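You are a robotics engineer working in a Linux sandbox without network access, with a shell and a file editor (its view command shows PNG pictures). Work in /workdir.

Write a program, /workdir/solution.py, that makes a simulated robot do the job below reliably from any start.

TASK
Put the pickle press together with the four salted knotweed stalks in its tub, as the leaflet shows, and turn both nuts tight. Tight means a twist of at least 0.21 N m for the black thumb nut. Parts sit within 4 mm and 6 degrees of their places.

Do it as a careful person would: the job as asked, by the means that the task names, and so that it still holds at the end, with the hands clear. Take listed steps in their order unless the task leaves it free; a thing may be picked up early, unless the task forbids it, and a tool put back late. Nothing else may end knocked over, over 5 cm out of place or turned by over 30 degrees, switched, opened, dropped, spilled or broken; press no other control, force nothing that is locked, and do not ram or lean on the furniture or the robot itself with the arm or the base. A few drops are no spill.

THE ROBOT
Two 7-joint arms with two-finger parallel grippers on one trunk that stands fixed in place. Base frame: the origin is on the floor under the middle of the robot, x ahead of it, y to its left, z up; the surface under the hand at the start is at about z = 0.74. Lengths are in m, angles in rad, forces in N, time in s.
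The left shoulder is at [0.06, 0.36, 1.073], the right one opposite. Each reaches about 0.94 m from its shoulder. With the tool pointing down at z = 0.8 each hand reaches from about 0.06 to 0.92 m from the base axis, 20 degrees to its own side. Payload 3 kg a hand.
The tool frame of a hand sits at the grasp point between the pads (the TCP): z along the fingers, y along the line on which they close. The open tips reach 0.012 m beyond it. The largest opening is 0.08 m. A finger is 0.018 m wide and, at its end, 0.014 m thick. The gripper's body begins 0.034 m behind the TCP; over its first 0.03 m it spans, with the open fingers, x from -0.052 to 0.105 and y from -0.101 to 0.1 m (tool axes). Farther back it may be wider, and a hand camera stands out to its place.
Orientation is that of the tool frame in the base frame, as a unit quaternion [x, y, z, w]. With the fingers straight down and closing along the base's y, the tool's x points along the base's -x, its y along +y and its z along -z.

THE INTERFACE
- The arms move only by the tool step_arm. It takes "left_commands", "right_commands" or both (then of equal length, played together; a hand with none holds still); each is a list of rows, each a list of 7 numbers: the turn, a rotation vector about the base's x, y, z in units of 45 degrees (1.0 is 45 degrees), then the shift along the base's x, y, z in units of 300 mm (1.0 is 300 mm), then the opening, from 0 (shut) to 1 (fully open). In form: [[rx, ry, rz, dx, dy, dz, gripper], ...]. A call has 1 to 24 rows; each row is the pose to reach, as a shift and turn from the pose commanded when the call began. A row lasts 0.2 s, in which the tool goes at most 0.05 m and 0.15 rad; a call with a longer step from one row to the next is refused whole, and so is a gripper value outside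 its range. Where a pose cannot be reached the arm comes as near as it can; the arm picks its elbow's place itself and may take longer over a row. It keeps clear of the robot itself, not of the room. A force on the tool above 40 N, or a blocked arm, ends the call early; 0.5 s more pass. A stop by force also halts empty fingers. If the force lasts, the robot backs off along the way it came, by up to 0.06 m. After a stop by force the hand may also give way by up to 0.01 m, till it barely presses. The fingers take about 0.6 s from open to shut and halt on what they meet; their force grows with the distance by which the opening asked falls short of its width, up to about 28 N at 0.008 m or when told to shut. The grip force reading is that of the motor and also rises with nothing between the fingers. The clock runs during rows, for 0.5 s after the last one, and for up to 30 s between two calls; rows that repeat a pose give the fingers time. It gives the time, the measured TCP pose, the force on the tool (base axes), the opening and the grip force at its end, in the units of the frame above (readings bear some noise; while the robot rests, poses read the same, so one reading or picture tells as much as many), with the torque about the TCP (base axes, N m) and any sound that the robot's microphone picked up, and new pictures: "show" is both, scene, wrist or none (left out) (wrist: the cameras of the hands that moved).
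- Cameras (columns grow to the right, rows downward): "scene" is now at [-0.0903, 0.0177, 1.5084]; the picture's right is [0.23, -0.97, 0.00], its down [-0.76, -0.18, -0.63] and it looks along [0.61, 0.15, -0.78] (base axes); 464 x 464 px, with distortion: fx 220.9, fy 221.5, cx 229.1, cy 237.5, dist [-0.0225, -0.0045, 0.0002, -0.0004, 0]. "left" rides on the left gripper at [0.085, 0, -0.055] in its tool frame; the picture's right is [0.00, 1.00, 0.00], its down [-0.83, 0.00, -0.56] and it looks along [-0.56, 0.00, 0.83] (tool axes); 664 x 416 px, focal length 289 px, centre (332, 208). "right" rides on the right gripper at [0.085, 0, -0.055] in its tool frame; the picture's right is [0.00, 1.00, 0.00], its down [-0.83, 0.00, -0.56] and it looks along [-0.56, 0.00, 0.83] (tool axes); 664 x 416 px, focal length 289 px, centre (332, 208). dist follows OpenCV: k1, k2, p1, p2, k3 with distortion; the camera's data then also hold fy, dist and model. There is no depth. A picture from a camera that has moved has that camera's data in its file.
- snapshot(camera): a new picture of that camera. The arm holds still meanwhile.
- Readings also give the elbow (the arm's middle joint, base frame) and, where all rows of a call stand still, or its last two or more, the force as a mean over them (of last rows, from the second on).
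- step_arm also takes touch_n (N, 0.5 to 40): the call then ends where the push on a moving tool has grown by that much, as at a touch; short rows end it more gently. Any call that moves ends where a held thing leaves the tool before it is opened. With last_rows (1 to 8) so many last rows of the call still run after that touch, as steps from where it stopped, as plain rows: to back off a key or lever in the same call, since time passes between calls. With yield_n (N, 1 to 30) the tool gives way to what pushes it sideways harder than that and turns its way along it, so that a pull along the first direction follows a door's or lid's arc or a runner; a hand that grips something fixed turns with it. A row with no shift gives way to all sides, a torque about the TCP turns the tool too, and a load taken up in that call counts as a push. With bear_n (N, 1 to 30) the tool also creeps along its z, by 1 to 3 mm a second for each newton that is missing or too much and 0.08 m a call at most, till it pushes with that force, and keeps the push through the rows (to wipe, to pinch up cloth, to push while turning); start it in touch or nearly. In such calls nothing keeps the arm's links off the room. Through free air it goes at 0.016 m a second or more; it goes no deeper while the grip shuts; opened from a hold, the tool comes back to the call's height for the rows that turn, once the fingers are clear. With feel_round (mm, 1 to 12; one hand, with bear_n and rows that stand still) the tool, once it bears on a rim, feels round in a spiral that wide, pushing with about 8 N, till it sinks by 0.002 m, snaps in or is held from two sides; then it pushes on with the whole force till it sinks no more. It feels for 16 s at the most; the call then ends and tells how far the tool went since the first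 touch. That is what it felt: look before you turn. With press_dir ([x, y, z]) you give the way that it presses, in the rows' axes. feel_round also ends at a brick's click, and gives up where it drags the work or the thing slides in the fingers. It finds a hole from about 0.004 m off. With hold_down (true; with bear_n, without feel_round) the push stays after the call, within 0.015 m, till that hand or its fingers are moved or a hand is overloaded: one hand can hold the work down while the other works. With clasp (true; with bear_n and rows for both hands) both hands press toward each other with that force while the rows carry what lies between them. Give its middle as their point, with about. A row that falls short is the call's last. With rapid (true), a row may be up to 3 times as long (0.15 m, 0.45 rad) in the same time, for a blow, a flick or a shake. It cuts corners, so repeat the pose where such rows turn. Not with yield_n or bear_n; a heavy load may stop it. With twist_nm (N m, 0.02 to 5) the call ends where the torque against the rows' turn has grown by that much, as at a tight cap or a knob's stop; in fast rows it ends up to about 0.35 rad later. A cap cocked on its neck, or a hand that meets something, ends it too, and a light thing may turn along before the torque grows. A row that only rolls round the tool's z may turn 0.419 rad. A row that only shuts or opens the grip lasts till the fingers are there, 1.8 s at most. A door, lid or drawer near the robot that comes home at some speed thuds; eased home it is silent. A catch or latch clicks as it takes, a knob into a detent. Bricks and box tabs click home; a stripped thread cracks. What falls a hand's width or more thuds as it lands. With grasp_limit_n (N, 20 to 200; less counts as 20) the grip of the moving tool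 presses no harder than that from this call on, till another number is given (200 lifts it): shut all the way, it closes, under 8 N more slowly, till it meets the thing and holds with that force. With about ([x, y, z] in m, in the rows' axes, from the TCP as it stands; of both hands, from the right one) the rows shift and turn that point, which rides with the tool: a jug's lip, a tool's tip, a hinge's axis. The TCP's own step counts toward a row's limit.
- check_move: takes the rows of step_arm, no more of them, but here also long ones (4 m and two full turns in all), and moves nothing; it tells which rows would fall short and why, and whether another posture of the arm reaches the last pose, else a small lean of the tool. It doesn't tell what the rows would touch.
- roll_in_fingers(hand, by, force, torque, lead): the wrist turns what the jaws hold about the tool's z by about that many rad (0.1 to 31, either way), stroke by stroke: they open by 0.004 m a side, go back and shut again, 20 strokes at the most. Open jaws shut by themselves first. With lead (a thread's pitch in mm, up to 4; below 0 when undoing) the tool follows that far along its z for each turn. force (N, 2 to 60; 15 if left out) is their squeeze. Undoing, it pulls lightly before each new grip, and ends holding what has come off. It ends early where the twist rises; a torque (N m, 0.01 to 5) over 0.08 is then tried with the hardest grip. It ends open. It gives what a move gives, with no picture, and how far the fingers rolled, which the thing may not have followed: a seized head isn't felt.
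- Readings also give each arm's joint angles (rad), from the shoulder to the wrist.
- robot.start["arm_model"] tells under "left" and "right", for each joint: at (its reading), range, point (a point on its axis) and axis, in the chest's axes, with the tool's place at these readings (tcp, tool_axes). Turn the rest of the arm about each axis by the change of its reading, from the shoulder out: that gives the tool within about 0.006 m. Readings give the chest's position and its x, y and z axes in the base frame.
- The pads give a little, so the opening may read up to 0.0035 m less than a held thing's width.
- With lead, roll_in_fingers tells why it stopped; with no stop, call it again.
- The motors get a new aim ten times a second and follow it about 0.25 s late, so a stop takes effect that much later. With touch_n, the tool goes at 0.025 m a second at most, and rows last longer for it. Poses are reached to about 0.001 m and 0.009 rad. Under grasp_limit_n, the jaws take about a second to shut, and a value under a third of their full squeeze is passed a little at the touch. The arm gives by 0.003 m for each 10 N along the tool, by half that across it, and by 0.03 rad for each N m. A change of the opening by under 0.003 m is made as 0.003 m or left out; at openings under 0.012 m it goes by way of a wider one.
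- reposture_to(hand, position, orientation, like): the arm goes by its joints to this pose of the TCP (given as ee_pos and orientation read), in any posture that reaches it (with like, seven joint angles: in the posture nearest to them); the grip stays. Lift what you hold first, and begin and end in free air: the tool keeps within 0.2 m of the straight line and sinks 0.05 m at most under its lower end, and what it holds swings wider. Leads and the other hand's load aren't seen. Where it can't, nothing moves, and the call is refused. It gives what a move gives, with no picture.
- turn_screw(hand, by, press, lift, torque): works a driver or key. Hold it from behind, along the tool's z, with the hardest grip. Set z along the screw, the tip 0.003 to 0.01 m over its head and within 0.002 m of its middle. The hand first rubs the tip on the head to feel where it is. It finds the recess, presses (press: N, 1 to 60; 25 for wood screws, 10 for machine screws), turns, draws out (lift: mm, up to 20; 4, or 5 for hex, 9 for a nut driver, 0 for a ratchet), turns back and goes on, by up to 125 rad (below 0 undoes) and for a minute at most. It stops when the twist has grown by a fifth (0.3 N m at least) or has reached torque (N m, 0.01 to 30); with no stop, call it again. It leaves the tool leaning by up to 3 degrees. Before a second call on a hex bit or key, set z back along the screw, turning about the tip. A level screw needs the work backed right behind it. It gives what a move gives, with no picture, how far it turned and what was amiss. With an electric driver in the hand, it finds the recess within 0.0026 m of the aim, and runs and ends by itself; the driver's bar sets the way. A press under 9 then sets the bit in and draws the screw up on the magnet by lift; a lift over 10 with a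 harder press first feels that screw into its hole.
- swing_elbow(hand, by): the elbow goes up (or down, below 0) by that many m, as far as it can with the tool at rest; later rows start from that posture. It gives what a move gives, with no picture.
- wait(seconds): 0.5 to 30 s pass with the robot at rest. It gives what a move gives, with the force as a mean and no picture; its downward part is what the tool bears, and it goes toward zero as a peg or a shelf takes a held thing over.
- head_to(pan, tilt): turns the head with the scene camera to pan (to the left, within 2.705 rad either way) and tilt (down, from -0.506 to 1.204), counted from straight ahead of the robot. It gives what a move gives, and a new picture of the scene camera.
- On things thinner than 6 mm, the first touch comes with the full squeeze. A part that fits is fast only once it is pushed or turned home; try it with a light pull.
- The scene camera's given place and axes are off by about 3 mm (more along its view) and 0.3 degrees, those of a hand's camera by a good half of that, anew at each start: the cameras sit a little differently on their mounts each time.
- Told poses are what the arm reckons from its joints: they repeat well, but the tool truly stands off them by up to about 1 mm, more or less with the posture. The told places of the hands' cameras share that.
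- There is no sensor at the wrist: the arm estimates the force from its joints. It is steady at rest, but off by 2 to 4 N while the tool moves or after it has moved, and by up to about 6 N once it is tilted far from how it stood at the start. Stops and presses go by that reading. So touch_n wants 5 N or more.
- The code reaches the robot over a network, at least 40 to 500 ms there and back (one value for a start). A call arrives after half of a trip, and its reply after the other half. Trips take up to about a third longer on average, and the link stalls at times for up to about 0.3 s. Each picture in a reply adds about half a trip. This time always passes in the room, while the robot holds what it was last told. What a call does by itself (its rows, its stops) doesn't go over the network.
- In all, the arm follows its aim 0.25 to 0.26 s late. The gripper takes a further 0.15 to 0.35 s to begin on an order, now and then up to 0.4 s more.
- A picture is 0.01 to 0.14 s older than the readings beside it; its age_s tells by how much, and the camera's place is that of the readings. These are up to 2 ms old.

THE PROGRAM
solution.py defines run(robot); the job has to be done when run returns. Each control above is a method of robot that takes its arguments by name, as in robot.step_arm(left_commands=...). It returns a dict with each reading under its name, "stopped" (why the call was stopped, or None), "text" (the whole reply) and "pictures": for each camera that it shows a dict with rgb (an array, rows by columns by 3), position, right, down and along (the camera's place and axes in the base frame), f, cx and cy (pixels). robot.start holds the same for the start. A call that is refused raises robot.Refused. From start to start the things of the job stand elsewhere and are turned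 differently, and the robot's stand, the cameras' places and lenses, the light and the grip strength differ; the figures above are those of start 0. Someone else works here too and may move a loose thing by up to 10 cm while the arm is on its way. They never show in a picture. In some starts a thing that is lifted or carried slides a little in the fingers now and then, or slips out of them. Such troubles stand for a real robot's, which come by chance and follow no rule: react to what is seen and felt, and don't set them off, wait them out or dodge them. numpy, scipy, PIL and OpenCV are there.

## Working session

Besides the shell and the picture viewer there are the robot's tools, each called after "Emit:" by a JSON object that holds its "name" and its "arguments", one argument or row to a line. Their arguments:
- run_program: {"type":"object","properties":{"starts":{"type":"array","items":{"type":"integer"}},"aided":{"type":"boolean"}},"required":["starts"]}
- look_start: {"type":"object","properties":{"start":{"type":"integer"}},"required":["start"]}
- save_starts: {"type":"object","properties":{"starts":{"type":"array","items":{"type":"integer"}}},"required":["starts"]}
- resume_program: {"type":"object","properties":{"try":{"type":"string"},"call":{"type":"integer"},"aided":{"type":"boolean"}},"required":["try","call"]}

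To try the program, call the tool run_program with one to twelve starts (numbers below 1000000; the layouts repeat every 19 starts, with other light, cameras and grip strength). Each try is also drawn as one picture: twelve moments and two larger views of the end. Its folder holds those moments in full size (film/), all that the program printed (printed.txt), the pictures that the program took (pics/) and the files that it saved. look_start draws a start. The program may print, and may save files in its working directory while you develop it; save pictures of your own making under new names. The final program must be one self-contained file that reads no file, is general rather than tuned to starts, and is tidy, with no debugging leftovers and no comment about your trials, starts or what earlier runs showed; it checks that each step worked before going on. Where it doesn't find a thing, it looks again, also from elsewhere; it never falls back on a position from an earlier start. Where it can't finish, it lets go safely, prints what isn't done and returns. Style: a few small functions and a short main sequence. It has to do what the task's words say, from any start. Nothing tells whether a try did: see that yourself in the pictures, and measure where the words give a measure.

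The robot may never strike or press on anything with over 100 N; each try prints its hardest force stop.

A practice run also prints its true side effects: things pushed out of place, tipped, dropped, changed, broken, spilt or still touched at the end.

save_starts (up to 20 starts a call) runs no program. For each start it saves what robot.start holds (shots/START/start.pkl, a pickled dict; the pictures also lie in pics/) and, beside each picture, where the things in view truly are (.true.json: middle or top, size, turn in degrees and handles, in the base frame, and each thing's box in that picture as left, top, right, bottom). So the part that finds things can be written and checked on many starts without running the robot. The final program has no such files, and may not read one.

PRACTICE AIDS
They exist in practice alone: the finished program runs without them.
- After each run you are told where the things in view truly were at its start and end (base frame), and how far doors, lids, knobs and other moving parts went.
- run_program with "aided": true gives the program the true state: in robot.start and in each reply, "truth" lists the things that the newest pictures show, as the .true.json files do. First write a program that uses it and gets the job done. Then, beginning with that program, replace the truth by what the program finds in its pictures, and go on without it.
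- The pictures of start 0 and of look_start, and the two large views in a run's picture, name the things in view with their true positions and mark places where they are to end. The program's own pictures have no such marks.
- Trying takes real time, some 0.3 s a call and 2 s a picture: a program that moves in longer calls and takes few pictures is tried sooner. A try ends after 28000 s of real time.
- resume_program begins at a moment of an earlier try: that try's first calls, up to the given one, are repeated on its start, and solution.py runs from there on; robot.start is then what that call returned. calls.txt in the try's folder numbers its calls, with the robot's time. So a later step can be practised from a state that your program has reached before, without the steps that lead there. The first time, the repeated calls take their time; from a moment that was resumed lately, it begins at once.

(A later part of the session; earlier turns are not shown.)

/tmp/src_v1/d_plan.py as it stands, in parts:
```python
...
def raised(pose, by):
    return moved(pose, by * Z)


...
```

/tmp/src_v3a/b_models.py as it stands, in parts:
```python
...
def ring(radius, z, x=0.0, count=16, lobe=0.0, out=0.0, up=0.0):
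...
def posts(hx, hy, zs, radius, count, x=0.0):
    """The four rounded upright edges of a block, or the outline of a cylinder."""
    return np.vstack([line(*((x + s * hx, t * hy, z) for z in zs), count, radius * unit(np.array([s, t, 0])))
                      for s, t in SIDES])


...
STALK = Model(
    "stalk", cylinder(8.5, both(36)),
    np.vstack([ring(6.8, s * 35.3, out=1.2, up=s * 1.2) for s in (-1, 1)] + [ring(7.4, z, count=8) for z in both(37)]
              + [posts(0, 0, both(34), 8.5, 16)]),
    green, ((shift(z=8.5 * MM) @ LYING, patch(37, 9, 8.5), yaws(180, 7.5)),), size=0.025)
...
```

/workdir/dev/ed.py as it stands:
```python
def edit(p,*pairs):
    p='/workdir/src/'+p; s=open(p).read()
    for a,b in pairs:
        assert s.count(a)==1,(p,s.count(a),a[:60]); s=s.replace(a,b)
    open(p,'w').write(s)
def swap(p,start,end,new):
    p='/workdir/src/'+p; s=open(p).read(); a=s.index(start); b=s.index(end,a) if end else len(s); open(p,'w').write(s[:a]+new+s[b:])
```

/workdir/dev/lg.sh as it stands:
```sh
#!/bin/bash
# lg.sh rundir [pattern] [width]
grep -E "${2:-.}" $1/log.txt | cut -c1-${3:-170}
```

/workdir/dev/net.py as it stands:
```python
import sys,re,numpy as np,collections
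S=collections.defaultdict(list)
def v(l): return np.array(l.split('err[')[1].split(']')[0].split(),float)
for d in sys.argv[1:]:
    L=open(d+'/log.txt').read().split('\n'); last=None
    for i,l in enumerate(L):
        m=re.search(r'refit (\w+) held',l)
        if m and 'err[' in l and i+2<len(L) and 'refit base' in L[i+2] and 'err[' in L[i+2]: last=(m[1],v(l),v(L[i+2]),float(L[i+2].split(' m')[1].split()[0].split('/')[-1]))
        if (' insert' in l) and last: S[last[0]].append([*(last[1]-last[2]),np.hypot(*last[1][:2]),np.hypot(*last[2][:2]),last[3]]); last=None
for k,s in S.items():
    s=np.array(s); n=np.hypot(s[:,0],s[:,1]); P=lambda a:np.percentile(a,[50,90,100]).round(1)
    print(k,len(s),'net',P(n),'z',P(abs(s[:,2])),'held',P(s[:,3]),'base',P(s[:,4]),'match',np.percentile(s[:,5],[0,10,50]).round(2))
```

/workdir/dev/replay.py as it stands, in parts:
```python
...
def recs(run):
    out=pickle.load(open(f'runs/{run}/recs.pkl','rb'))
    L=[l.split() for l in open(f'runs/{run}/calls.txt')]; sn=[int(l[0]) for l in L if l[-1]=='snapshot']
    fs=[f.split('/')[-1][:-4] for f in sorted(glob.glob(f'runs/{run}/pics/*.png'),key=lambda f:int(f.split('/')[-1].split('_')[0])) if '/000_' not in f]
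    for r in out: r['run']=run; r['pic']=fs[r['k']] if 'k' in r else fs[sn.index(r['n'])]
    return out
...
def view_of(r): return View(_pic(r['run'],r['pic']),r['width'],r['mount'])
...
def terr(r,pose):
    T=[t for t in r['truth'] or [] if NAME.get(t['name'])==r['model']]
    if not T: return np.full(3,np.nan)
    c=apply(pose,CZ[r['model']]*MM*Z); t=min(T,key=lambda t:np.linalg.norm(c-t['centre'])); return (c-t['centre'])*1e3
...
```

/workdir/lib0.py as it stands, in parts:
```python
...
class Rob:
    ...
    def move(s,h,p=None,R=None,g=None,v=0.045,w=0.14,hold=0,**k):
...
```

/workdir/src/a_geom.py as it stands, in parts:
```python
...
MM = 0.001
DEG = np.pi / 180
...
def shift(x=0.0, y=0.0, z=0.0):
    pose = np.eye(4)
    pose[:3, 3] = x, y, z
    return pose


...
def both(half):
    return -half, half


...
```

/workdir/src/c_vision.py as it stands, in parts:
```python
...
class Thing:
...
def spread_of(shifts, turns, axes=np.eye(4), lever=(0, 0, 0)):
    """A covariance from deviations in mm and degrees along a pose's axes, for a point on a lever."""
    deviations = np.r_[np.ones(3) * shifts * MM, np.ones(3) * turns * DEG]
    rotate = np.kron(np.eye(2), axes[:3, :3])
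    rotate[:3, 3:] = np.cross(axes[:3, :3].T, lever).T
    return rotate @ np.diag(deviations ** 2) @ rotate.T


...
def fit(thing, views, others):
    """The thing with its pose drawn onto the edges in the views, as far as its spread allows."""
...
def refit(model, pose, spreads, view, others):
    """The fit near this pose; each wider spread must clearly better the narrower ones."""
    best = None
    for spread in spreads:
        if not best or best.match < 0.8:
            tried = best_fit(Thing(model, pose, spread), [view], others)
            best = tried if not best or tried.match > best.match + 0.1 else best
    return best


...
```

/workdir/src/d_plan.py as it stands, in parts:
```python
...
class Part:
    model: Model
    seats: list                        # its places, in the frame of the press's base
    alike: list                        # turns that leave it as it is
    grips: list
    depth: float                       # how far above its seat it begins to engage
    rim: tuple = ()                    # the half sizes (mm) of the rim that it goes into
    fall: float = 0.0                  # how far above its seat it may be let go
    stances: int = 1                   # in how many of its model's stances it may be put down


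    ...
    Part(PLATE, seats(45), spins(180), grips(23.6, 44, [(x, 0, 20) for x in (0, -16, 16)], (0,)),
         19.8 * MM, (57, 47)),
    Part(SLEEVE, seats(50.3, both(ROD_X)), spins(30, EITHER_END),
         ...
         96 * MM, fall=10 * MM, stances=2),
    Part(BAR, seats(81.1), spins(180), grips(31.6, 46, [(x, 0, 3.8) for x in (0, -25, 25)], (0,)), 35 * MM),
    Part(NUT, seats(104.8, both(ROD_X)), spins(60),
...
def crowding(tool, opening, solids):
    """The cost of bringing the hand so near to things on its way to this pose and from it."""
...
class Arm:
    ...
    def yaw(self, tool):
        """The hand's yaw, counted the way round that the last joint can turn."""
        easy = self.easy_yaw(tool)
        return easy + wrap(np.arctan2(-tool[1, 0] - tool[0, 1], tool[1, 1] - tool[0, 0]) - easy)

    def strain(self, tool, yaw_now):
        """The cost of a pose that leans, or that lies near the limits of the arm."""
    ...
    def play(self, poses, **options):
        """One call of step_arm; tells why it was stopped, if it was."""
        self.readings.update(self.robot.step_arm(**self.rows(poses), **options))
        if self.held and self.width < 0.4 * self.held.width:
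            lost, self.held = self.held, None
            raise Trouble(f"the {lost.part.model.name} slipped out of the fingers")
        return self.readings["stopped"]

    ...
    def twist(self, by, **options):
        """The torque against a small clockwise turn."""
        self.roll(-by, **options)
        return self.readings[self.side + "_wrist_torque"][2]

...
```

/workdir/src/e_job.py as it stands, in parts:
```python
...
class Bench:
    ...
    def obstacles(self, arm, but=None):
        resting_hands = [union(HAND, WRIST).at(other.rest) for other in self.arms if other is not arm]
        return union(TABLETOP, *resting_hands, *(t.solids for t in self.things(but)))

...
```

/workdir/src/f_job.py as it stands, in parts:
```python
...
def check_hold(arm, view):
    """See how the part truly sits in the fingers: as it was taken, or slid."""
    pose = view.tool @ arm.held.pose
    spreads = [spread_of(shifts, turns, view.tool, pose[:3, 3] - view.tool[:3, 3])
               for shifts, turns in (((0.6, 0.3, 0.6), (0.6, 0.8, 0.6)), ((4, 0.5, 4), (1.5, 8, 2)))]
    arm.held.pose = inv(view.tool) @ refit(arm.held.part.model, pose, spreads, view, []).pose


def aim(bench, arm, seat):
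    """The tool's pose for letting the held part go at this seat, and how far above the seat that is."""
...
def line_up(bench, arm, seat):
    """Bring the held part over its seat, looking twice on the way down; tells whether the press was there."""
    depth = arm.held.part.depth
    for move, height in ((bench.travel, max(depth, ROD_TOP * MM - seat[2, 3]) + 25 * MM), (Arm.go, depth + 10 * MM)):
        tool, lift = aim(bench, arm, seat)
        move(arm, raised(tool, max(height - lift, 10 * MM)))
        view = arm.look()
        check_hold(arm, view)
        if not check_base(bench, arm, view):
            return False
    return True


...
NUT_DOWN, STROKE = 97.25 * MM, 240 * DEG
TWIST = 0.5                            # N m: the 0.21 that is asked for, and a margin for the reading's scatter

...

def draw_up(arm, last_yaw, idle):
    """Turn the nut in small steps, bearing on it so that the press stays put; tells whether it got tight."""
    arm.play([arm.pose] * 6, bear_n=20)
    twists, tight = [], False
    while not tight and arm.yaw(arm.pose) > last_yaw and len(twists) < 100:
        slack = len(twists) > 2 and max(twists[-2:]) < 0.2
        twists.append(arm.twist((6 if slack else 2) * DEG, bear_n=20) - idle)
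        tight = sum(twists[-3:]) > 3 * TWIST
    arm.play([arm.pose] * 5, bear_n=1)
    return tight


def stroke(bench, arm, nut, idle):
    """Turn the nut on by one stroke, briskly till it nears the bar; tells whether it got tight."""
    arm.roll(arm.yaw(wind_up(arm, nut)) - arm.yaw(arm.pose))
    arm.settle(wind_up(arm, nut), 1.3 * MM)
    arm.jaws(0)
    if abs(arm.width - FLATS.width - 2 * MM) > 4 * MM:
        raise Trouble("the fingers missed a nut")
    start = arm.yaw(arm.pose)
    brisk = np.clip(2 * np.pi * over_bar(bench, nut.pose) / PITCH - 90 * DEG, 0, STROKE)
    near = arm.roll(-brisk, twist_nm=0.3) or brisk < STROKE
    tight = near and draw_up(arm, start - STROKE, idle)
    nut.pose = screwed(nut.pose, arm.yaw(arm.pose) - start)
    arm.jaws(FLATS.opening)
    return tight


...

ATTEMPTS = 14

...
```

```bash
cd /workdir && cat > /tmp/e3.py <<'EOF'
exec(open('dev/ed.py').read())
edit('b_models.py',('''    np.vstack([ring(6.8, s * 35.3, out=1.2, up=s * 1.2) for s in (-1, 1)] + [ring(7.4, z, count=8) for z in both(37)]
              + [posts(0, 0, both(34), 8.5, 16)]),''','''    np.vstack([ring(6.8, s * 35.1, out=1.2, up=s * 1.2) for s in (-1, 1)] + [posts(0, 0, both(34), 8.5, 16)]),'''))
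edit('d_plan.py',
 ('''    stances: int = 1 ''','''    aside: float = 0.0                 # how far aside it has to be held for the press to show
    stances: int = 1 '''),
 ("19.8 * MM, (57, 47)),","19.8 * MM, (57, 47), aside=80 * MM),"),
 ("(0,)), 35 * MM),","(0,)),\n         35 * MM, aside=80 * MM),"))
edit('f_job.py',
 ('''    depth = arm.held.part.depth
    for move, height in''','''    depth, aside = arm.held.part.depth, arm.held.part.aside
    sides = [aim(bench, arm, seat)[0] @ shift(y=y, z=-30 * MM) for y in both(aside)]
    costs = [arm.strain(side, arm.yaw(side)) + crowding(side, arm.held.opening, bench.obstacles(arm)) for side in sides]
    for move, height in'''),
 ("move(arm, raised(tool, max(height - lift, 10 * MM)))","move(arm, raised(tool, max(height - lift, 10 * MM)) @ shift(y=both(aside)[np.argmin(costs)]))"),
 ("TWIST = 0.5   ","TWIST = 0.42  "))
swap('f_job.py','def draw_up','def stroke','''def draw_up(arm, last_yaw, idle):
    """Turn the nut in small steps, bearing on it so that the press stays put; tells whether it got tight."""
    width, twists, tight = arm.width, [], False
    arm.play([arm.pose] * 6, bear_n=12)
    while not tight and not arm.readings["stopped"] and arm.yaw(arm.pose) > last_yaw and len(twists) < 100:
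        slack = len(twists) > 2 and max(twists[-2:]) < 0.2
        twists.append(arm.twist((6 if slack else 2) * DEG, bear_n=12) - idle)
        pried_open = arm.width > width + 1.5 * MM
        tight = sum(twists[-4:]) / 4 > (0.7 * TWIST if pried_open else TWIST)
    arm.play([arm.pose] * 5, bear_n=1)
    return tight


''')
EOF
python3 /tmp/e3.py; cat > /tmp/a.py <<'EOF'
exec(open('dev/replay.py').read())
import os
O={}
for run in sorted(os.listdir('runs')):
    if run[:3] not in ('012','019'): continue
    for r in [r for r in recs(run) if r['model']=='stalk' and not r['others']]:
        if np.isnan(terr(r,r['out'])).any(): continue
        v=view_of(r); lever=r['pose'][:3,3]-v.tool[:3,3]
        F=[fit(Thing(STALK,r['pose'],spread_of(a,b,v.tool,lever)),[v],[]) for a,b in (((.6,.3,.6),(.6,.8,.6)),((1.2,.3,1.2),(.8,1.5,.8)),((4,.5,4),(1.5,8,2)),((2,.5,4),(1.5,8,2)))]
        E=[np.hypot(*terr(r,f.pose)[:2]) for f in F]; m=[f.match for f in F]
        for n in 0,1:
          for w in 2,3:
            for mg in .1,.2: O.setdefault((n,w,mg),[]).append(E[w] if m[n]<.8 and m[w]>m[n]+mg else E[n])
for k,e in O.items(): print(k,len(e),np.percentile(e,[50,90,97,100]).round(1))
EOF
python3 /tmp/a.py
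```

```text
(0, 2, 0.1) 112 [1.  1.9 2.2 3.3]
(0, 2, 0.2) 112 [0.9 1.8 2.1 2.6]
(0, 3, 0.1) 112 [0.9 1.7 2.1 3.2]
(0, 3, 0.2) 112 [0.9 1.7 2.1 2.6]
(1, 2, 0.1) 112 [0.9 1.8 2.1 3.3]
(1, 2, 0.2) 112 [0.8 1.6 2.  2.4]
(1, 3, 0.1) 112 [0.9 1.7 2.  3.2]
(1, 3, 0.2) 112 [0.8 1.6 2.  2.4]
```

```bash
cd /workdir && cat > /tmp/e4.py <<'EOF'
exec(open('dev/ed.py').read())
edit('c_vision.py',("tried.match > best.match + 0.1 else","tried.match > best.match + 0.17 else"))
edit('f_job.py',("((0.6, 0.3, 0.6), (0.6, 0.8, 0.6))","((1.1, 0.3, 1.0), (0.7, 1.2, 0.7))"))
EOF
python3 /tmp/e4.py; python3 dev/build.py && sed -i 's/^ATTEMPTS = 14/ATTEMPTS = 6/' solution.py
```

```text
1541 lines
```

Emit:
{"name": "run_program", "arguments": {
  "starts": [32,21,26,29,30,35,36,37,38,39],
  "aided": true
}}

```text
start 32: the program ran to its end; ended at 731 s after 558 calls; force stops 0; side effects: none; picture: runs/021_start32/film.png
truly, at the start (base frame, m): press base middle [0.391, -0.057, 0.798], turned -95.0 degrees; pickle tub middle [0.607, 0.34, 0.762], turned 118.0 degrees; drain grid middle [0.303, 0.345, 0.758], turned -66.0 degrees; pressing plate middle [0.298, 0.181, 0.767], turned -167.0 degrees; salted knotweed stalk middle [0.398, 0.16, 0.757], turned -90.0 degrees; salted knotweed stalk middle [0.426, 0.16, 0.757], turned -90.0 degrees; salted knotweed stalk middle [0.454, 0.16, 0.757], turned -90.0 degrees; salted knotweed stalk middle [0.552, 0.181, 0.748], turned -109.0 degrees; press bar middle [0.385, -0.295, 0.757], turned 0.0 degrees; bamboo sleeve middle [0.497, -0.112, 0.771], turned -61.0 degrees; bamboo sleeve middle [0.42, -0.23, 0.78], turned -90.0 degrees; black thumb nut middle [0.354, -0.211, 0.757], turned 135.0 degrees; black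 thumb nut middle [0.265, -0.135, 0.748], turned -173.0 degrees; pickle press leaflet middle [0.718, -0.075, 0.873], turned -97.0 degrees; fittings board middle [0.385, -0.26, 0.753], turned -90.0 degrees; pickling board middle [0.385, 0.235, 0.749], turned -90.0 degrees
truly, at the end (base frame, m): press base middle [0.391, -0.059, 0.798], turned -98.0 degrees; pickle tub middle [0.39, -0.057, 0.782], turned 82.0 degrees; drain grid middle [0.391, -0.056, 0.773], turned -98.0 degrees; pressing plate middle [0.39, -0.057, 0.803], turned -98.0 degrees; salted knotweed stalk middle [0.385, -0.094, 0.776], turned 172.0 degrees; press bar middle [0.39, -0.059, 0.829], turned 82.0 degrees; bamboo sleeve middle [0.379, -0.141, 0.791], turned -74.0 degrees; bamboo sleeve middle [0.402, 0.023, 0.791], turned -99.0 degrees; black thumb nut middle [0.402, 0.023, 0.846], turned 132.0 degrees; black thumb nut middle [0.379, -0.141, 0.846], turned 135.0 degrees; fittings board middle [0.385, -0.26, 0.753], turned -90.0 degrees
Taking stock again: the right arm was stopped: stopped in row 1 (right hand): the arm was blocked (forearm on something outside); the commanded pose is now the measured one.
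The press is put together and both nuts are tight.

start 21: the program ran to its end; ended at 854 s after 646 calls; force stops 0; side effects: none; picture: runs/021_start21/film.png
truly, at the start (base frame, m): press base middle [0.401, 0.011, 0.798], turned -84.0 degrees; pickle tub middle [0.441, 0.382, 0.771], turned -91.0 degrees; drain grid middle [0.298, 0.423, 0.758], turned 51.0 degrees; pressing plate middle [0.306, 0.251, 0.767], turned 83.0 degrees; salted knotweed stalk middle [0.52, 0.023, 0.748], turned 108.0 degrees; salted knotweed stalk middle [0.53, 0.161, 0.748], turned 93.0 degrees; salted knotweed stalk middle [0.444, 0.232, 0.757], turned -91.0 degrees; salted knotweed stalk middle [0.555, 0.287, 0.748], turned -89.0 degrees; press bar middle [0.399, -0.251, 0.757], turned 6.0 degrees; bamboo sleeve middle [0.386, -0.342, 0.771], turned -164.0 degrees; bamboo sleeve middle [0.405, -0.196, 0.78], turned -141.0 degrees; black thumb nut middle [0.344, -0.183, 0.757], turned -61.0 degrees; black thumb nut middle [0.253, -0.169, 0.752], turned 155.0 degrees; pickle press leaflet middle [0.693, -0.003, 0.873], turned -81.0 degrees; fittings board middle [0.396, -0.216, 0.753], turned -84.0 degrees; pickling board middle [0.376, 0.308, 0.749], turned -91.0 degrees
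truly, at the end (base frame, m): press base middle [0.402, 0.01, 0.798], turned -85.0 degrees; pickle tub middle [0.401, 0.011, 0.782], turned -85.0 degrees; drain grid middle [0.401, 0.011, 0.773], turned -85.0 degrees; pressing plate middle [0.4, 0.011, 0.803], turned 95.0 degrees; press bar middle [0.402, 0.01, 0.829], turned 95.0 degrees; bamboo sleeve middle [0.408, -0.073, 0.791], turned -152.0 degrees; bamboo sleeve middle [0.395, 0.092, 0.791], turned -155.0 degrees; black thumb nut middle [0.394, 0.092, 0.846], turned -92.0 degrees; black thumb nut middle [0.409, -0.073, 0.846], turned 102.0 degrees; fittings board middle [0.396, -0.216, 0.753], turned -84.0 degrees; pickling board middle [0.376, 0.308, 0.749], turned -91.0 degrees
Taking stock again: the tub does not go into its place.
The press is put together and both nuts are tight.

start 26: the program ran to its end; ended at 816 s after 614 calls; force stops 0; side effects: none; picture: runs/021_start26/film.png
truly, at the start (base frame, m): press base middle [0.439, -0.002, 0.798], turned -177.0 degrees; pickle tub middle [0.49, 0.356, 0.771], turned -90.0 degrees; drain grid middle [0.37, 0.371, 0.758], turned 92.0 degrees; pressing plate middle [0.343, 0.218, 0.767], turned 159.0 degrees; salted knotweed stalk middle [0.582, 0.249, 0.748], turned 96.0 degrees; salted knotweed stalk middle [0.466, 0.206, 0.757], turned -90.0 degrees; salted knotweed stalk middle [0.494, 0.206, 0.757], turned -90.0 degrees; salted knotweed stalk middle [0.594, 0.102, 0.748], turned -137.0 degrees; press bar middle [0.435, -0.245, 0.757], turned 0.0 degrees; bamboo sleeve middle [0.587, -0.303, 0.771], turned 41.0 degrees; bamboo sleeve middle [0.47, -0.18, 0.78], turned -90.0 degrees; black thumb nut middle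 [0.405, -0.18, 0.757], turned 90.0 degrees; black thumb nut middle [0.356, -0.112, 0.748], turned 64.0 degrees; pickle press leaflet middle [0.734, -0.002, 0.873], turned -85.0 degrees; pickling board middle [0.425, 0.281, 0.749], turned -90.0 degrees; fittings board middle [0.435, -0.21, 0.753], turned -90.0 degrees
truly, at the end (base frame, m): press base middle [0.436, 0.003, 0.798], turned 179.0 degrees; pickle tub middle [0.435, 0.002, 0.782], turned -1.0 degrees; drain grid middle [0.436, 0.002, 0.773], turned -1.0 degrees; pressing plate middle [0.437, 0.003, 0.803], turned -1.0 degrees; salted knotweed stalk middle [0.45, 0.003, 0.776], turned 90.0 degrees; salted knotweed stalk middle [0.475, 0.002, 0.776], turned -91.0 degrees; press bar middle [0.436, 0.003, 0.829], turned -1.0 degrees; bamboo sleeve middle [0.519, 0.001, 0.791], turned 40.0 degrees; bamboo sleeve middle [0.354, 0.005, 0.791], turned -92.0 degrees; black thumb nut middle [0.519, 0.002, 0.846], turned 51.0 degrees; black thumb nut middle [0.353, 0.004, 0.846], turned -4.0 degrees; fittings board middle [0.435, -0.21, 0.753], turned -90.0 degrees; pickling board middle [0.425, 0.281, 0.749], turned -90.0 degrees
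The press is put together and both nuts are tight.

start 29: the program ran to its end; ended at 808 s after 615 calls; force stops 1, the hardest at 40 N; side effects: none; picture: runs/021_start29/film.png
truly, at the start (base frame, m): press base middle [0.363, -0.098, 0.798], turned -170.0 degrees; pickle tub middle [0.537, 0.242, 0.768], turned -172.0 degrees; drain grid middle [0.336, 0.379, 0.756], turned 165.0 degrees; pressing plate middle [0.29, 0.164, 0.767], turned 119.0 degrees; salted knotweed stalk middle [0.491, -0.208, 0.748], turned -1.0 degrees; salted knotweed stalk middle [0.414, 0.128, 0.757], turned -91.0 degrees; salted knotweed stalk middle [0.548, 0.031, 0.748], turned -75.0 degrees; salted knotweed stalk middle [0.373, 0.003, 0.748], turned 144.0 degrees; press bar middle [0.389, -0.341, 0.757], turned -4.0 degrees; bamboo sleeve middle [0.553, -0.359, 0.75], turned -92.0 degrees; bamboo sleeve middle [0.428, -0.278, 0.78], turned -94.0 degrees; black thumb nut middle [0.363, -0.274, 0.757], turned 86.0 degrees; black thumb nut middle [0.314, -0.286, 0.757], turned 106.0 degrees; pickle press leaflet middle [0.713, -0.101, 0.873], turned -94.0 degrees; fittings board middle [0.391, -0.306, 0.753], turned -94.0 degrees; pickling board middle [0.373, 0.203, 0.749], turned -91.0 degrees
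truly, at the end (base frame, m): press base middle [0.364, -0.097, 0.798], turned -171.0 degrees; pickle tub middle [0.365, -0.096, 0.782], turned -171.0 degrees; drain grid middle [0.365, -0.096, 0.773], turned 9.0 degrees; pressing plate middle [0.365, -0.097, 0.803], turned 9.0 degrees; salted knotweed stalk middle [0.326, -0.103, 0.776], turned 99.0 degrees; salted knotweed stalk middle [0.352, -0.098, 0.776], turned 99.0 degrees; press bar middle [0.364, -0.098, 0.829], turned 9.0 degrees; bamboo sleeve middle [0.282, -0.111, 0.791], turned 31.0 degrees; bamboo sleeve middle [0.446, -0.084, 0.791], turned -84.0 degrees; black thumb nut middle [0.446, -0.084, 0.846], turned 65.0 degrees; black thumb nut middle [0.282, -0.111, 0.846], turned 75.0 degrees; fittings board middle [0.391, -0.306, 0.753], turned -94.0 degrees
Taking stock again: the left arm does not get where it should.
The press is put together and both nuts are tight.

start 30: the program ran to its end; ended at 669 s after 517 calls; force stops 0; side effects: none; picture: runs/021_start30/film.png
truly, at the start (base frame, m): press base middle [0.557, -0.009, 0.798], turned 178.0 degrees; pickle tub middle [0.649, 0.394, 0.771], turned -114.0 degrees; drain grid middle [0.466, 0.373, 0.758], turned 22.0 degrees; pressing plate middle [0.474, 0.169, 0.767], turned -115.0 degrees; salted knotweed stalk middle [0.576, 0.234, 0.757], turned -87.0 degrees; salted knotweed stalk middle [0.604, 0.235, 0.757], turned -87.0 degrees; salted knotweed stalk middle [0.681, 0.254, 0.757], turned -134.0 degrees; salted knotweed stalk middle [0.677, 0.136, 0.753], turned 71.0 degrees; press bar middle [0.533, -0.235, 0.757], turned 3.0 degrees; bamboo sleeve middle [0.647, -0.165, 0.78], turned 170.0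 degrees; bamboo sleeve middle [0.565, -0.168, 0.78], turned -87.0 degrees; black thumb nut middle [0.515, -0.176, 0.757], turned -91.0 degrees; black thumb nut middle [0.464, -0.172, 0.757], turned 40.0 degrees; pickling board middle [0.559, 0.308, 0.749], turned -87.0 degrees; fittings board middle [0.531, -0.2, 0.753], turned -87.0 degrees; pickle press leaflet middle [0.842, 0.011, 0.873], turned -95.0 degrees
truly, at the end (base frame, m): press base middle [0.562, -0.01, 0.798], turned 178.0 degrees; pickle tub middle [0.563, -0.009, 0.782], turned 178.0 degrees; drain grid middle [0.564, -0.008, 0.773], turned -3.0 degrees; pressing plate middle [0.563, -0.009, 0.803], turned -2.0 degrees; salted knotweed stalk middle [0.549, -0.007, 0.776], turned -93.0 degrees; salted knotweed stalk middle [0.525, -0.005, 0.776], turned -93.0 degrees; salted knotweed stalk middle [0.602, -0.01, 0.776], turned 88.0 degrees; press bar middle [0.562, -0.011, 0.829], turned -2.0 degrees; bamboo sleeve middle [0.645, -0.014, 0.791], turned 167.0 degrees; bamboo sleeve middle [0.479, -0.006, 0.791], turned -58.0 degrees; black thumb nut middle [0.479, -0.007, 0.846], turned -129.0 degrees; black thumb nut middle [0.645, -0.014, 0.846], turned -3.0 degrees; fittings board middle [0.531, -0.2, 0.753], turned -87.0 degrees; pickling board middle [0.559, 0.308, 0.749], turned -87.0 degrees
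The press is put together and both nuts are tight.

start 35: the program ran to its end; ended at 727 s after 513 calls; force stops 0; side effects: none; picture: runs/021_start35/film.png
truly, at the start (base frame, m): press base middle [0.45, -0.11, 0.798], turned -83.0 degrees; pickle tub middle [0.499, 0.26, 0.771], turned -90.0 degrees; drain grid middle [0.369, 0.26, 0.758], turned -90.0 degrees; pressing plate middle [0.356, 0.08, 0.767], turned 9.0 degrees; salted knotweed stalk middle [0.448, 0.11, 0.757], turned -90.0 degrees; salted knotweed stalk middle [0.587, 0.065, 0.748], turned -110.0 degrees; salted knotweed stalk middle [0.613, 0.214, 0.748], turned 146.0 degrees; salted knotweed stalk middle [0.592, -0.16, 0.748], turned -76.0 degrees; press bar middle [0.429, -0.352, 0.757], turned -179.0 degrees; bamboo sleeve middle [0.594, -0.24, 0.771], turned 151.0 degrees; bamboo sleeve middle [0.468, -0.277, 0.78], turned -89.0 degrees; black thumb nut middle [0.405, -0.299, 0.757], turned 63.0 degrees; black thumb nut middle [0.333, -0.154, 0.748], turned 48.0 degrees; pickling board middle [0.435, 0.185, 0.749], turned -90.0 degrees; fittings board middle [0.433, -0.308, 0.753], turned -89.0 degrees; pickle press leaflet middle [0.754, -0.124, 0.873], turned -82.0 degrees
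truly, at the end (base frame, m): press base middle [0.453, -0.112, 0.798], turned -85.0 degrees; pickle tub middle [0.452, -0.112, 0.782], turned -85.0 degrees; drain grid middle [0.452, -0.112, 0.773], turned 95.0 degrees; pressing plate middle [0.452, -0.111, 0.803], turned 95.0 degrees; salted knotweed stalk middle [0.455, -0.15, 0.776], turned 5.0 degrees; press bar middle [0.453, -0.112, 0.829], turned -86.0 degrees; bamboo sleeve middle [0.447, -0.03, 0.791], turned 162.0 degrees; bamboo sleeve middle [0.459, -0.195, 0.791], turned -82.0 degrees; black thumb nut middle [0.46, -0.195, 0.846], turned 29.0 degrees; black thumb nut middle [0.447, -0.03, 0.846], turned 37.0 degrees; fittings board middle [0.433, -0.308, 0.753], turned -89.0 degrees
Taking stock again: the stalk does not sit in its place.
Taking stock again: no stalk can be taken.
The press is put together and both nuts are tight.

start 36: the program ran to its end; ended at 636 s after 485 calls; force stops 0; side effects: none; picture: runs/021_start36/film.png
truly, at the start (base frame, m): press base middle [0.462, -0.116, 0.798], turned -90.0 degrees; pickle tub middle [0.505, 0.296, 0.771], turned 180.0 degrees; drain grid middle [0.344, 0.284, 0.758], turned -138.0 degrees; pressing plate middle [0.353, 0.116, 0.767], turned 75.0 degrees; salted knotweed stalk middle [0.567, -0.039, 0.748], turned -65.0 degrees; salted knotweed stalk middle [0.476, 0.11, 0.757], turned -90.0 degrees; salted knotweed stalk middle [0.57, 0.152, 0.756], turned -172.0 degrees; salted knotweed stalk middle [0.604, 0.206, 0.748], turned 34.0 degrees; press bar middle [0.435, -0.345, 0.757], turned 0.0 degrees; bamboo sleeve middle [0.585, -0.118, 0.771], turned 29.0 degrees; bamboo sleeve middle [0.47, -0.28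, 0.78], turned -90.0 degrees; black thumb nut middle [0.423, -0.289, 0.757], turned -85.0 degrees; black thumb nut middle [0.33, -0.158, 0.748], turned -85.0 degrees; fittings board middle [0.435, -0.31, 0.753], turned -90.0 degrees; pickling board middle [0.435, 0.185, 0.749], turned -90.0 degrees; pickle press leaflet middle [0.757, -0.102, 0.873], turned -98.0 degrees
truly, at the end (base frame, m): press base middle [0.468, -0.119, 0.798], turned -94.0 degrees; pickle tub middle [0.469, -0.119, 0.782], turned 86.0 degrees; drain grid middle [0.468, -0.12, 0.773], turned 87.0 degrees; pressing plate middle [0.468, -0.119, 0.803], turned 86.0 degrees; salted knotweed stalk middle [0.466, -0.159, 0.776], turned 176.0 degrees; press bar middle [0.468, -0.118, 0.829], turned 86.0 degrees; bamboo sleeve middle [0.463, -0.202, 0.791], turned 17.0 degrees; bamboo sleeve middle [0.473, -0.036, 0.791], turned -118.0 degrees; black thumb nut middle [0.463, -0.201, 0.846], turned -161.0 degrees; black thumb nut middle [0.473, -0.036, 0.846], turned -87.0 degrees; fittings board middle [0.435, -0.31, 0.753], turned -90.0 degrees
The press is put together and both nuts are tight.

start 37: the program ran to its end; ended at 724 s after 527 calls; force stops 1, the hardest at 40 N; side effects: none; picture: runs/021_start37/film.png
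truly, at the start (base frame, m): press base middle [0.535, -0.055, 0.798], turned -92.0 degrees; pickle tub middle [0.691, 0.316, 0.769], turned 155.0 degrees; drain grid middle [0.475, 0.398, 0.757], turned 172.0 degrees; pressing plate middle [0.454, 0.175, 0.767], turned 12.0 degrees; salted knotweed stalk middle [0.549, 0.164, 0.757], turned -91.0 degrees; salted knotweed stalk middle [0.577, 0.164, 0.757], turned -91.0 degrees; salted knotweed stalk middle [0.717, 0.169, 0.749], turned -75.0 degrees; salted knotweed stalk middle [0.688, 0.122, 0.749], turned -91.0 degrees; press bar middle [0.541, -0.286, 0.757], turned 3.0 degrees; bamboo sleeve middle [0.651, -0.118, 0.771], turned -68.0 degrees; bamboo sleeve middle [0.573, -0.219, 0.78], turned -87.0 degrees; black thumb nut middle [0.494, -0.22, 0.757], turned 78.0 degrees; black thumb nut middle [0.422, -0.019, 0.748], turned 155.0 degrees; pickling board middle [0.537, 0.239, 0.749], turned -91.0 degrees; fittings board middle [0.539, -0.251, 0.753], turned -87.0 degrees
truly, at the end (base frame, m): press base middle [0.531, -0.054, 0.798], turned -105.0 degrees; pickle tub middle [0.532, -0.056, 0.782], turned 75.0 degrees; drain grid middle [0.533, -0.057, 0.773], turned 75.0 degrees; pressing plate middle [0.532, -0.056, 0.803], turned -105.0 degrees; salted knotweed stalk middle [0.522, -0.095, 0.776], turned 165.0 degrees; press bar middle [0.532, -0.054, 0.829], turned 75.0 degrees; bamboo sleeve middle [0.553, 0.025, 0.791], turned -54.0 degrees; bamboo sleeve middle [0.51, -0.134, 0.791], turned -103.0 degrees; black thumb nut middle [0.51, -0.135, 0.846], turned 5.0 degrees; black thumb nut middle [0.553, 0.026, 0.846], turned -169.0 degrees; fittings board middle [0.539, -0.251, 0.753], turned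 -87.0 degrees
Taking stock again: the tub is not where it was.
The press is put together and both nuts are tight.

start 38: the program ran to its end; ended at 742 s after 506 calls; force stops 0; side effects: none; picture: runs/021_start38/film.png
truly, at the start (base frame, m): press base middle [0.461, -0.003, 0.798], turned -5.0 degrees; pickle tub middle [0.489, 0.353, 0.771], turned -88.0 degrees; drain grid middle [0.359, 0.35, 0.758], turned -88.0 degrees; pressing plate middle [0.346, 0.18, 0.767], turned 163.0 degrees; salted knotweed stalk middle [0.442, 0.202, 0.757], turned -88.0 degrees; salted knotweed stalk middle [0.47, 0.203, 0.757], turned -88.0 degrees; salted knotweed stalk middle [0.537, 0.135, 0.757], turned -147.0 degrees; salted knotweed stalk middle [0.6, 0.258, 0.748], turned 93.0 degrees; press bar middle [0.465, -0.259, 0.757], turned -5.0 degrees; bamboo sleeve middle [0.511, -0.113, 0.75], turned 10.0 degrees; bamboo sleeve middle [0.456, -0.171, 0.78], turned -70.0 degrees; black thumb nut middle [0.405, -0.18, 0.757], turned 90.0 degrees; black thumb nut middle [0.291, -0.042, 0.748], turned -18.0 degrees; pickle press leaflet middle [0.721, -0.014, 0.873], turned -86.0 degrees; pickling board middle [0.427, 0.277, 0.749], turned -88.0 degrees; fittings board middle [0.435, -0.21, 0.753], turned -90.0 degrees
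truly, at the end (base frame, m): press base middle [0.463, 0.007, 0.798], turned -14.0 degrees; pickle tub middle [0.465, 0.007, 0.782], turned -14.0 degrees; drain grid middle [0.465, 0.008, 0.773], turned 166.0 degrees; pressing plate middle [0.464, 0.006, 0.803], turned 166.0 degrees; salted knotweed stalk middle [0.453, 0.011, 0.776], turned -103.0 degrees; salted knotweed stalk middle [0.477, 0.005, 0.776], turned -104.0 degrees; salted knotweed stalk middle [0.503, -0.001, 0.776], turned -103.0 degrees; press bar middle [0.464, 0.007, 0.829], turned -14.0 degrees; bamboo sleeve middle [0.383, 0.026, 0.791], turned 98.0 degrees; bamboo sleeve middle [0.544, -0.013, 0.791], turned -52.0 degrees; black thumb nut middle [0.544, -0.014, 0.846], turned 33.0 degrees; black thumb nut middle [0.383, 0.027, 0.846], turned -77.0 degrees; fittings board middle [0.435, -0.21, 0.753], turned -90.0 degrees; pickling board middle [0.427, 0.277, 0.749], turned -88.0 degrees
The press is put together and both nuts are tight.

start 39: the program ran to its end; ended at 727 s after 592 calls; force stops 0; side effects: none; picture: runs/021_start39/film.png
truly, at the start (base frame, m): press base middle [0.366, -0.033, 0.798], turned 161.0 degrees; pickle tub middle [0.445, 0.315, 0.771], turned -88.0 degrees; drain grid middle [0.292, 0.309, 0.758], turned -111.0 degrees; pressing plate middle [0.292, 0.138, 0.767], turned 15.0 degrees; salted knotweed stalk middle [0.4, 0.163, 0.757], turned -88.0 degrees; salted knotweed stalk middle [0.542, 0.024, 0.748], turned 64.0 degrees; salted knotweed stalk middle [0.456, 0.165, 0.757], turned -88.0 degrees; salted knotweed stalk middle [0.596, 0.204, 0.749], turned 94.0 degrees; press bar middle [0.385, -0.295, 0.757], turned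 0.0 degrees; bamboo sleeve middle [0.536, -0.145, 0.771], turned -143.0 degrees; bamboo sleeve middle [0.43, -0.242, 0.78], turned -118.0 degrees; black thumb nut middle [0.376, -0.245, 0.757], turned 107.0 degrees; black thumb nut middle [0.241, -0.231, 0.748], turned -179.0 degrees; fittings board middle [0.385, -0.26, 0.753], turned -90.0 degrees; pickle press leaflet middle [0.702, -0.01, 0.873], turned -94.0 degrees; pickling board middle [0.384, 0.238, 0.749], turned -88.0 degrees
truly, at the end (base frame, m): press base middle [0.369, -0.031, 0.798], turned 157.0 degrees; pickle tub middle [0.37, -0.03, 0.782], turned -23.0 degrees; drain grid middle [0.371, -0.03, 0.773], turned 157.0 degrees; pressing plate middle [0.37, -0.03, 0.803], turned -24.0 degrees; salted knotweed stalk middle [0.406, -0.046, 0.776], turned 67.0 degrees; press bar middle [0.369, -0.032, 0.829], turned 157.0 degrees; bamboo sleeve middle [0.445, -0.064, 0.791], turned -106.0 degrees; bamboo sleeve middle [0.292, 0.002, 0.791], turned 73.0 degrees; black thumb nut middle [0.292, 0.002, 0.846], turned 31.0 degrees; black thumb nut middle [0.445, -0.064, 0.846], turned 99.0 degrees; fittings board middle [0.385, -0.26, 0.753], turned -90.0 degrees
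Taking stock again: the sleeve slipped out of the fingers.
The press is put together and both nuts are tight.
```

```bash
cd /workdir && for s in 32 21 26 29 30 35 36 37 38 39; do echo == $s; dev/lg.sh runs/021_start$s 'lead_in False|wayin|TROUBLE|check|draw_up True|SET|limit|blocked' 400 | sed 's/stopped in row/row/; s/ (the readings.*one / /; s/the force on the tool passed its//; s/r\[[^]]*\]//g' | cut -c1-150; done; python3 dev/net.py runs/021_*
```

```text
== 32
[366 466s]  draw_up True idle 0.23 turned 29 0.11 0.15 0.19 0.01' 0.31' 0.46 0.18 0.46 0.44 0.45 0.50 w 0.0282 Fz 1.2
[421 553s]   step {} row 11 (right hand): the arm was blocked (forearm on something outside); the co {'the right forearm leant on something, up to 14 
[426 563s]   step {} row 11 (right hand): the arm was blocked (forearm on something outside); the co {'the right forearm leant on something, up to 16 
[427 565s]   step {} row 1 (right hand): the arm was blocked (forearm on something outside); the com {'the right forearm leant on something, up to 42 
[427 565s] TROUBLE the right arm was stopped: row 1 (right hand): the arm was blocked (forearm on something outside); the commanded pose is now the me
[464 612s]  draw_up True idle 0.17 turned 7 0.48 0.61 0.59 0.72 w 0.0282 Fz -0.2
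[530 697s]  draw_up True idle 0.31 turned 31 0.12 0.11 0.16 0.16' 0.27' 0.32 0.26 0.27 0.35 0.50 0.52 0.57 w 0.0285 Fz 0.7
[553 722s]  draw_up True idle 0.20 turned 7 0.41 0.34 0.60 0.60 w 0.0285 Fz 4.6
== 21
[32 44s]  lead_in False d[-0.4  0.4 12.4] 
[43 54s]  lead_in False d[-0.2  1.5  9.8] 
[53 64s]  lead_in False d[-0.5  0.9 11.3] 
[64 74s]  lead_in False d[ 0.1  0.5 10.3] 
[75 84s]  lead_in False d[ 0.1  0.9 10.1] 
[76 86s] TROUBLE the tub does not go into its place
[77 88s] SET DOWN [0.43  0.371 0.749]
[135 170s] SET DOWN [0.432 0.33  0.749]
[352 439s]  wayin True calls 12 from d[-0.5 -0.3 13.5]  to d[ 0.2  1.1 10.6] 
[356 443s]  wayin True calls 2 from d[-0.3 -0.4  6.6]  to d[ 0.  -1.1  3.7] 
[387 475s]  wayin True calls 8 from d[ 0.2 -0.3 11.6]  to d[-0.7  0.1  7.4] 
[395 486s]   check: left hand would fall short: row 3, 4, 5, 6 (row 3: the arm would meet the other arm; short by 0.003 m and 0.017 rad; another postu
[396 486s]   check: left hand would fall short: row 3, 4, 5, 6 (row 3: the arm would meet the other arm; short by 0.003 m and 0.0 rad; another posture
[397 486s]   check: left hand would fall short: row 3, 4, 5, 6, 7, 8 (row 3: the arm would meet the other arm; short by 0.069 m and 0.262 rad; another
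[398 486s]   check: left hand would fall short: row 3, 4, 5, 6 (row 3: the arm would meet the other arm; short by 0.003 m and 0.017 rad; another postu
[399 486s]   check: left hand would fall short: row 3, 4, 5, 6 (row 3: the arm would meet the other arm; short by 0.003 m and 0.0 rad; another posture
[408 502s] SET DOWN [0.352 0.37  0.749]
[526 672s]  draw_up True idle -0.02 turned 31 -0.03 0.05 0.11 0.24' 0.27 0.27 0.35 0.33 0.31 0.26 0.36 0.38 0.39 0.59 w 0.0283 Fz 0.3
[615 811s]  draw_up True idle -0.08 turned 20 0.26 0.29 0.36 0.40 0.41 0.32 0.35 0.53 0.41 0.45 w 0.028 Fz 0.5
[641 846s]  draw_up True idle 0.06 turned 7 0.49 0.49 0.55 0.68 w 0.0283 Fz 2.5
== 26
[439 577s]  draw_up True idle 0.07 turned 26 0.42 0.36 0.46 0.35 0.25 0.31 0.26 0.31 0.42 0.25 0.49 0.52 0.52 w 0.0286 Fz 0.3
[585 776s]  draw_up True idle -0.03 turned 23 0.24 0.28 0.27 0.33 0.37 0.34 0.41 0.33 0.32 0.47 0.43 0.49 w 0.0286 Fz 4.4
[608 803s]  draw_up True idle 0.05 turned 5 0.54 0.57 0.60 w 0.0291 Fz 2.9
== 29
[22 39s] SET DOWN [ 0.354 -0.498  0.748]
[222 290s] SET DOWN [ 0.354 -0.457  0.75 ]
[241 312s] SET DOWN [0.514 0.103 0.771]
[321 414s] TROUBLE the left arm does not get where it should
[495 640s]  draw_up True idle -0.07 turned 23 0.03 0.06 -0.06 0.13' 0.32' 0.34 0.58 0.64 w 0.0278 Fz -0.2
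[541 718s]   step {} row 1 (right hand):  limit at 40 N (the reading  T -0.23 F [2.4, 0.3, -0.9] w 0.0458 q7 1.873 z 0.8568
[588 775s]  draw_up True idle -0.17 turned 44 0.07 0.13 0.12 0.15' 0.27' 0.32 0.22 0.19 0.05 0.02' 0.29' 0.64 0.39 0.42 w 0.0317 Fz -1.1
[610 798s]  draw_up True idle 0.03 turned 6 0.52 0.71 0.69 w 0.0278 Fz 4.8
== 30
[397 498s]  draw_up True idle -0.02 turned 23 0.09 0.07 0.23 0.08 0.10 0.33' 0.23 0.47 0.55 0.64 w 0.0282 Fz -0.8
[487 633s]  draw_up True idle -0.01 turned 28 0.06 0.11 0.03 0.19' 0.27' 0.33 0.23 0.46 0.63 0.57 w 0.0282 Fz 1.6
[512 659s]  draw_up True idle 0.00 turned 8 0.53 0.65 0.49 0.70 w 0.0282 Fz 0.9
== 35
[150 196s] TROUBLE the stalk does not sit in its place
[163 214s] TROUBLE no stalk can be taken
[222 311s]  wayin True calls 4 from d[-0.2  0.1 72.5]  to d[ 0.2  0.5 68.8] 
[394 554s]  draw_up True idle 0.02 turned 36 -0.01 0.04 0.07 0.18' 0.29' 0.29 0.41 0.40 0.31 0.51 0.36 0.45 0.36 0.50 w 0.03 Fz 1.6
[484 689s]  draw_up True idle -0.02 turned 20 0.24 0.22 0.16 0.37 0.40 0.38 0.41 0.41 0.45 0.46 w 0.0281 Fz 1.3
[507 715s]  draw_up True idle 0.00 turned 8 0.48 0.39 0.71 0.49 w 0.0281 Fz 2.7
== 36
[364 469s]  draw_up True idle 0.06 turned 23 -0.12 -0.00 0.03 0.24' 0.33 0.35 0.30 0.38 0.61 0.57 w 0.0281 Fz 2.0
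[452 598s]  draw_up True idle 0.01 turned 20 0.27 0.23 0.20 0.14 0.24 0.35 0.23 0.39 0.56 0.52 w 0.0281 Fz 0.6
[479 626s]  draw_up True idle 0.10 turned 14 0.50 0.30 0.19 0.45 0.30 0.51 0.53 w 0.0281 Fz 0.2
== 37
[18 28s] TROUBLE the tub is not where it was
[152 205s]   step {} row 1 (left hand):  limit at 40 N (the readings  T -0.12 F [-0.3, 1.6, 3.0] w 0.0692 q7 0.735 z 0.7619
[397 541s]  draw_up True idle -0.18 turned 18 0.27 0.23 0.30 0.34 0.28 0.27 0.37 0.54 0.54 w 0.0279 Fz 0.2
[489 679s]  draw_up True idle -0.14 turned 42 0.14 0.13 0.15' 0.15' 0.35' 0.30 0.29 0.29 0.32 0.24 0.29 0.44 0.66 0.52 w 0.0279 Fz 3.9
[522 714s]  draw_up True idle -0.13 turned 26 -0.02 0.23 0.33 0.22 0.30 0.47 0.37 0.25 0.19 0.22 0.46 0.57 0.72 w 0.0279 Fz 7.8
== 38
[200 272s] SET DOWN [0.493 0.158 0.779]
[379 544s]  draw_up True idle 0.22 turned 32 -0.04 0.10 0.13 0.23' 0.13 0.21 0.22 0.08 0.18 0.59' 0.54 0.62 w 0.0281 Fz 1.0
[471 694s]  draw_up True idle 0.17 turned 32 0.10 0.08 0.12 0.23' 0.33 0.28 0.34 0.30 0.31 0.28 0.34 0.44 0.56 0.59 w 0.0281 Fz 0.8
[500 730s]  draw_up True idle 0.16 turned 18 0.17 0.45 0.45 0.62 0.05 0.47 0.24 0.57 0.82 w 0.0281 Fz 1.5
== 39
[206 228s] TROUBLE the sleeve slipped out of the fingers
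[230 268s] SET DOWN [ 0.359 -0.392  0.75 ]
[248 290s] SET DOWN [0.319 0.288 0.78 ]
[320 376s]  wayin True calls 5 from d[ 0.3  0.9 11. ]  to d[0.5 2.6 7. ] 
[435 534s]  draw_up True idle 0.01 turned 30 0.04 0.14 -0.09 0.30' 0.22 0.23 0.17 0.31 0.21 0.27 0.38 0.61 0.43 w 0.0279 Fz 3.6
[562 694s]  draw_up True idle -0.13 turned 20 -0.03 0.10 0.16 0.37' 0.25 0.53 0.45 0.63 w 0.0279 Fz 0.8
[586 717s]  draw_up True idle -0.08 turned 8 0.33 0.36 0.68 0.58 w 0.0279 Fz 0.9
tub 15 net [0.7 2.1 2.4] z [0.6 7.4 7.8] held [0.8 2.2 2.5] base [0.7 0.9 0.9] match [0.57 0.59 0.74]
grid 10 net [1.  1.3 1.6] z [0.2 0.3 0.5] held [0.6 1.1 1.5] base [0.7 1.1 1.2] match [0.6  0.68 0.78]
stalk 40 net [0.7 1.5 3.7] z [0.4 1.2 1.9] held [0.7 1.4 2.7] base [0.5 1.1 1.7] match [0.67 0.73 0.82]
plate 10 net [0.8 1.1 1.2] z [0.5 1.1 1.3] held [0.6 0.9 1. ] base [0.6 0.9 1. ] match [0.6  0.73 0.78]
sleeve 20 net [0.9 1.2 1.5] z [0.4 0.8 1.1] held [0.7 1.  1.1] base [0.9 1.4 1.4] match [0.67 0.74 0.86]
bar 10 net [1.  1.4 2.1] z [0.1 0.7 0.9] held [1.2 1.6 1.9] base [0.7 1.1 1.4] match [0.64 0.69 0.76]
nut 20 net [0.7 1.5 1.8] z [0.3 0.5 0.7] held [0.7 1.  1.6] base [0.9 1.4 2. ] match [0.71 0.75 0.87]
```

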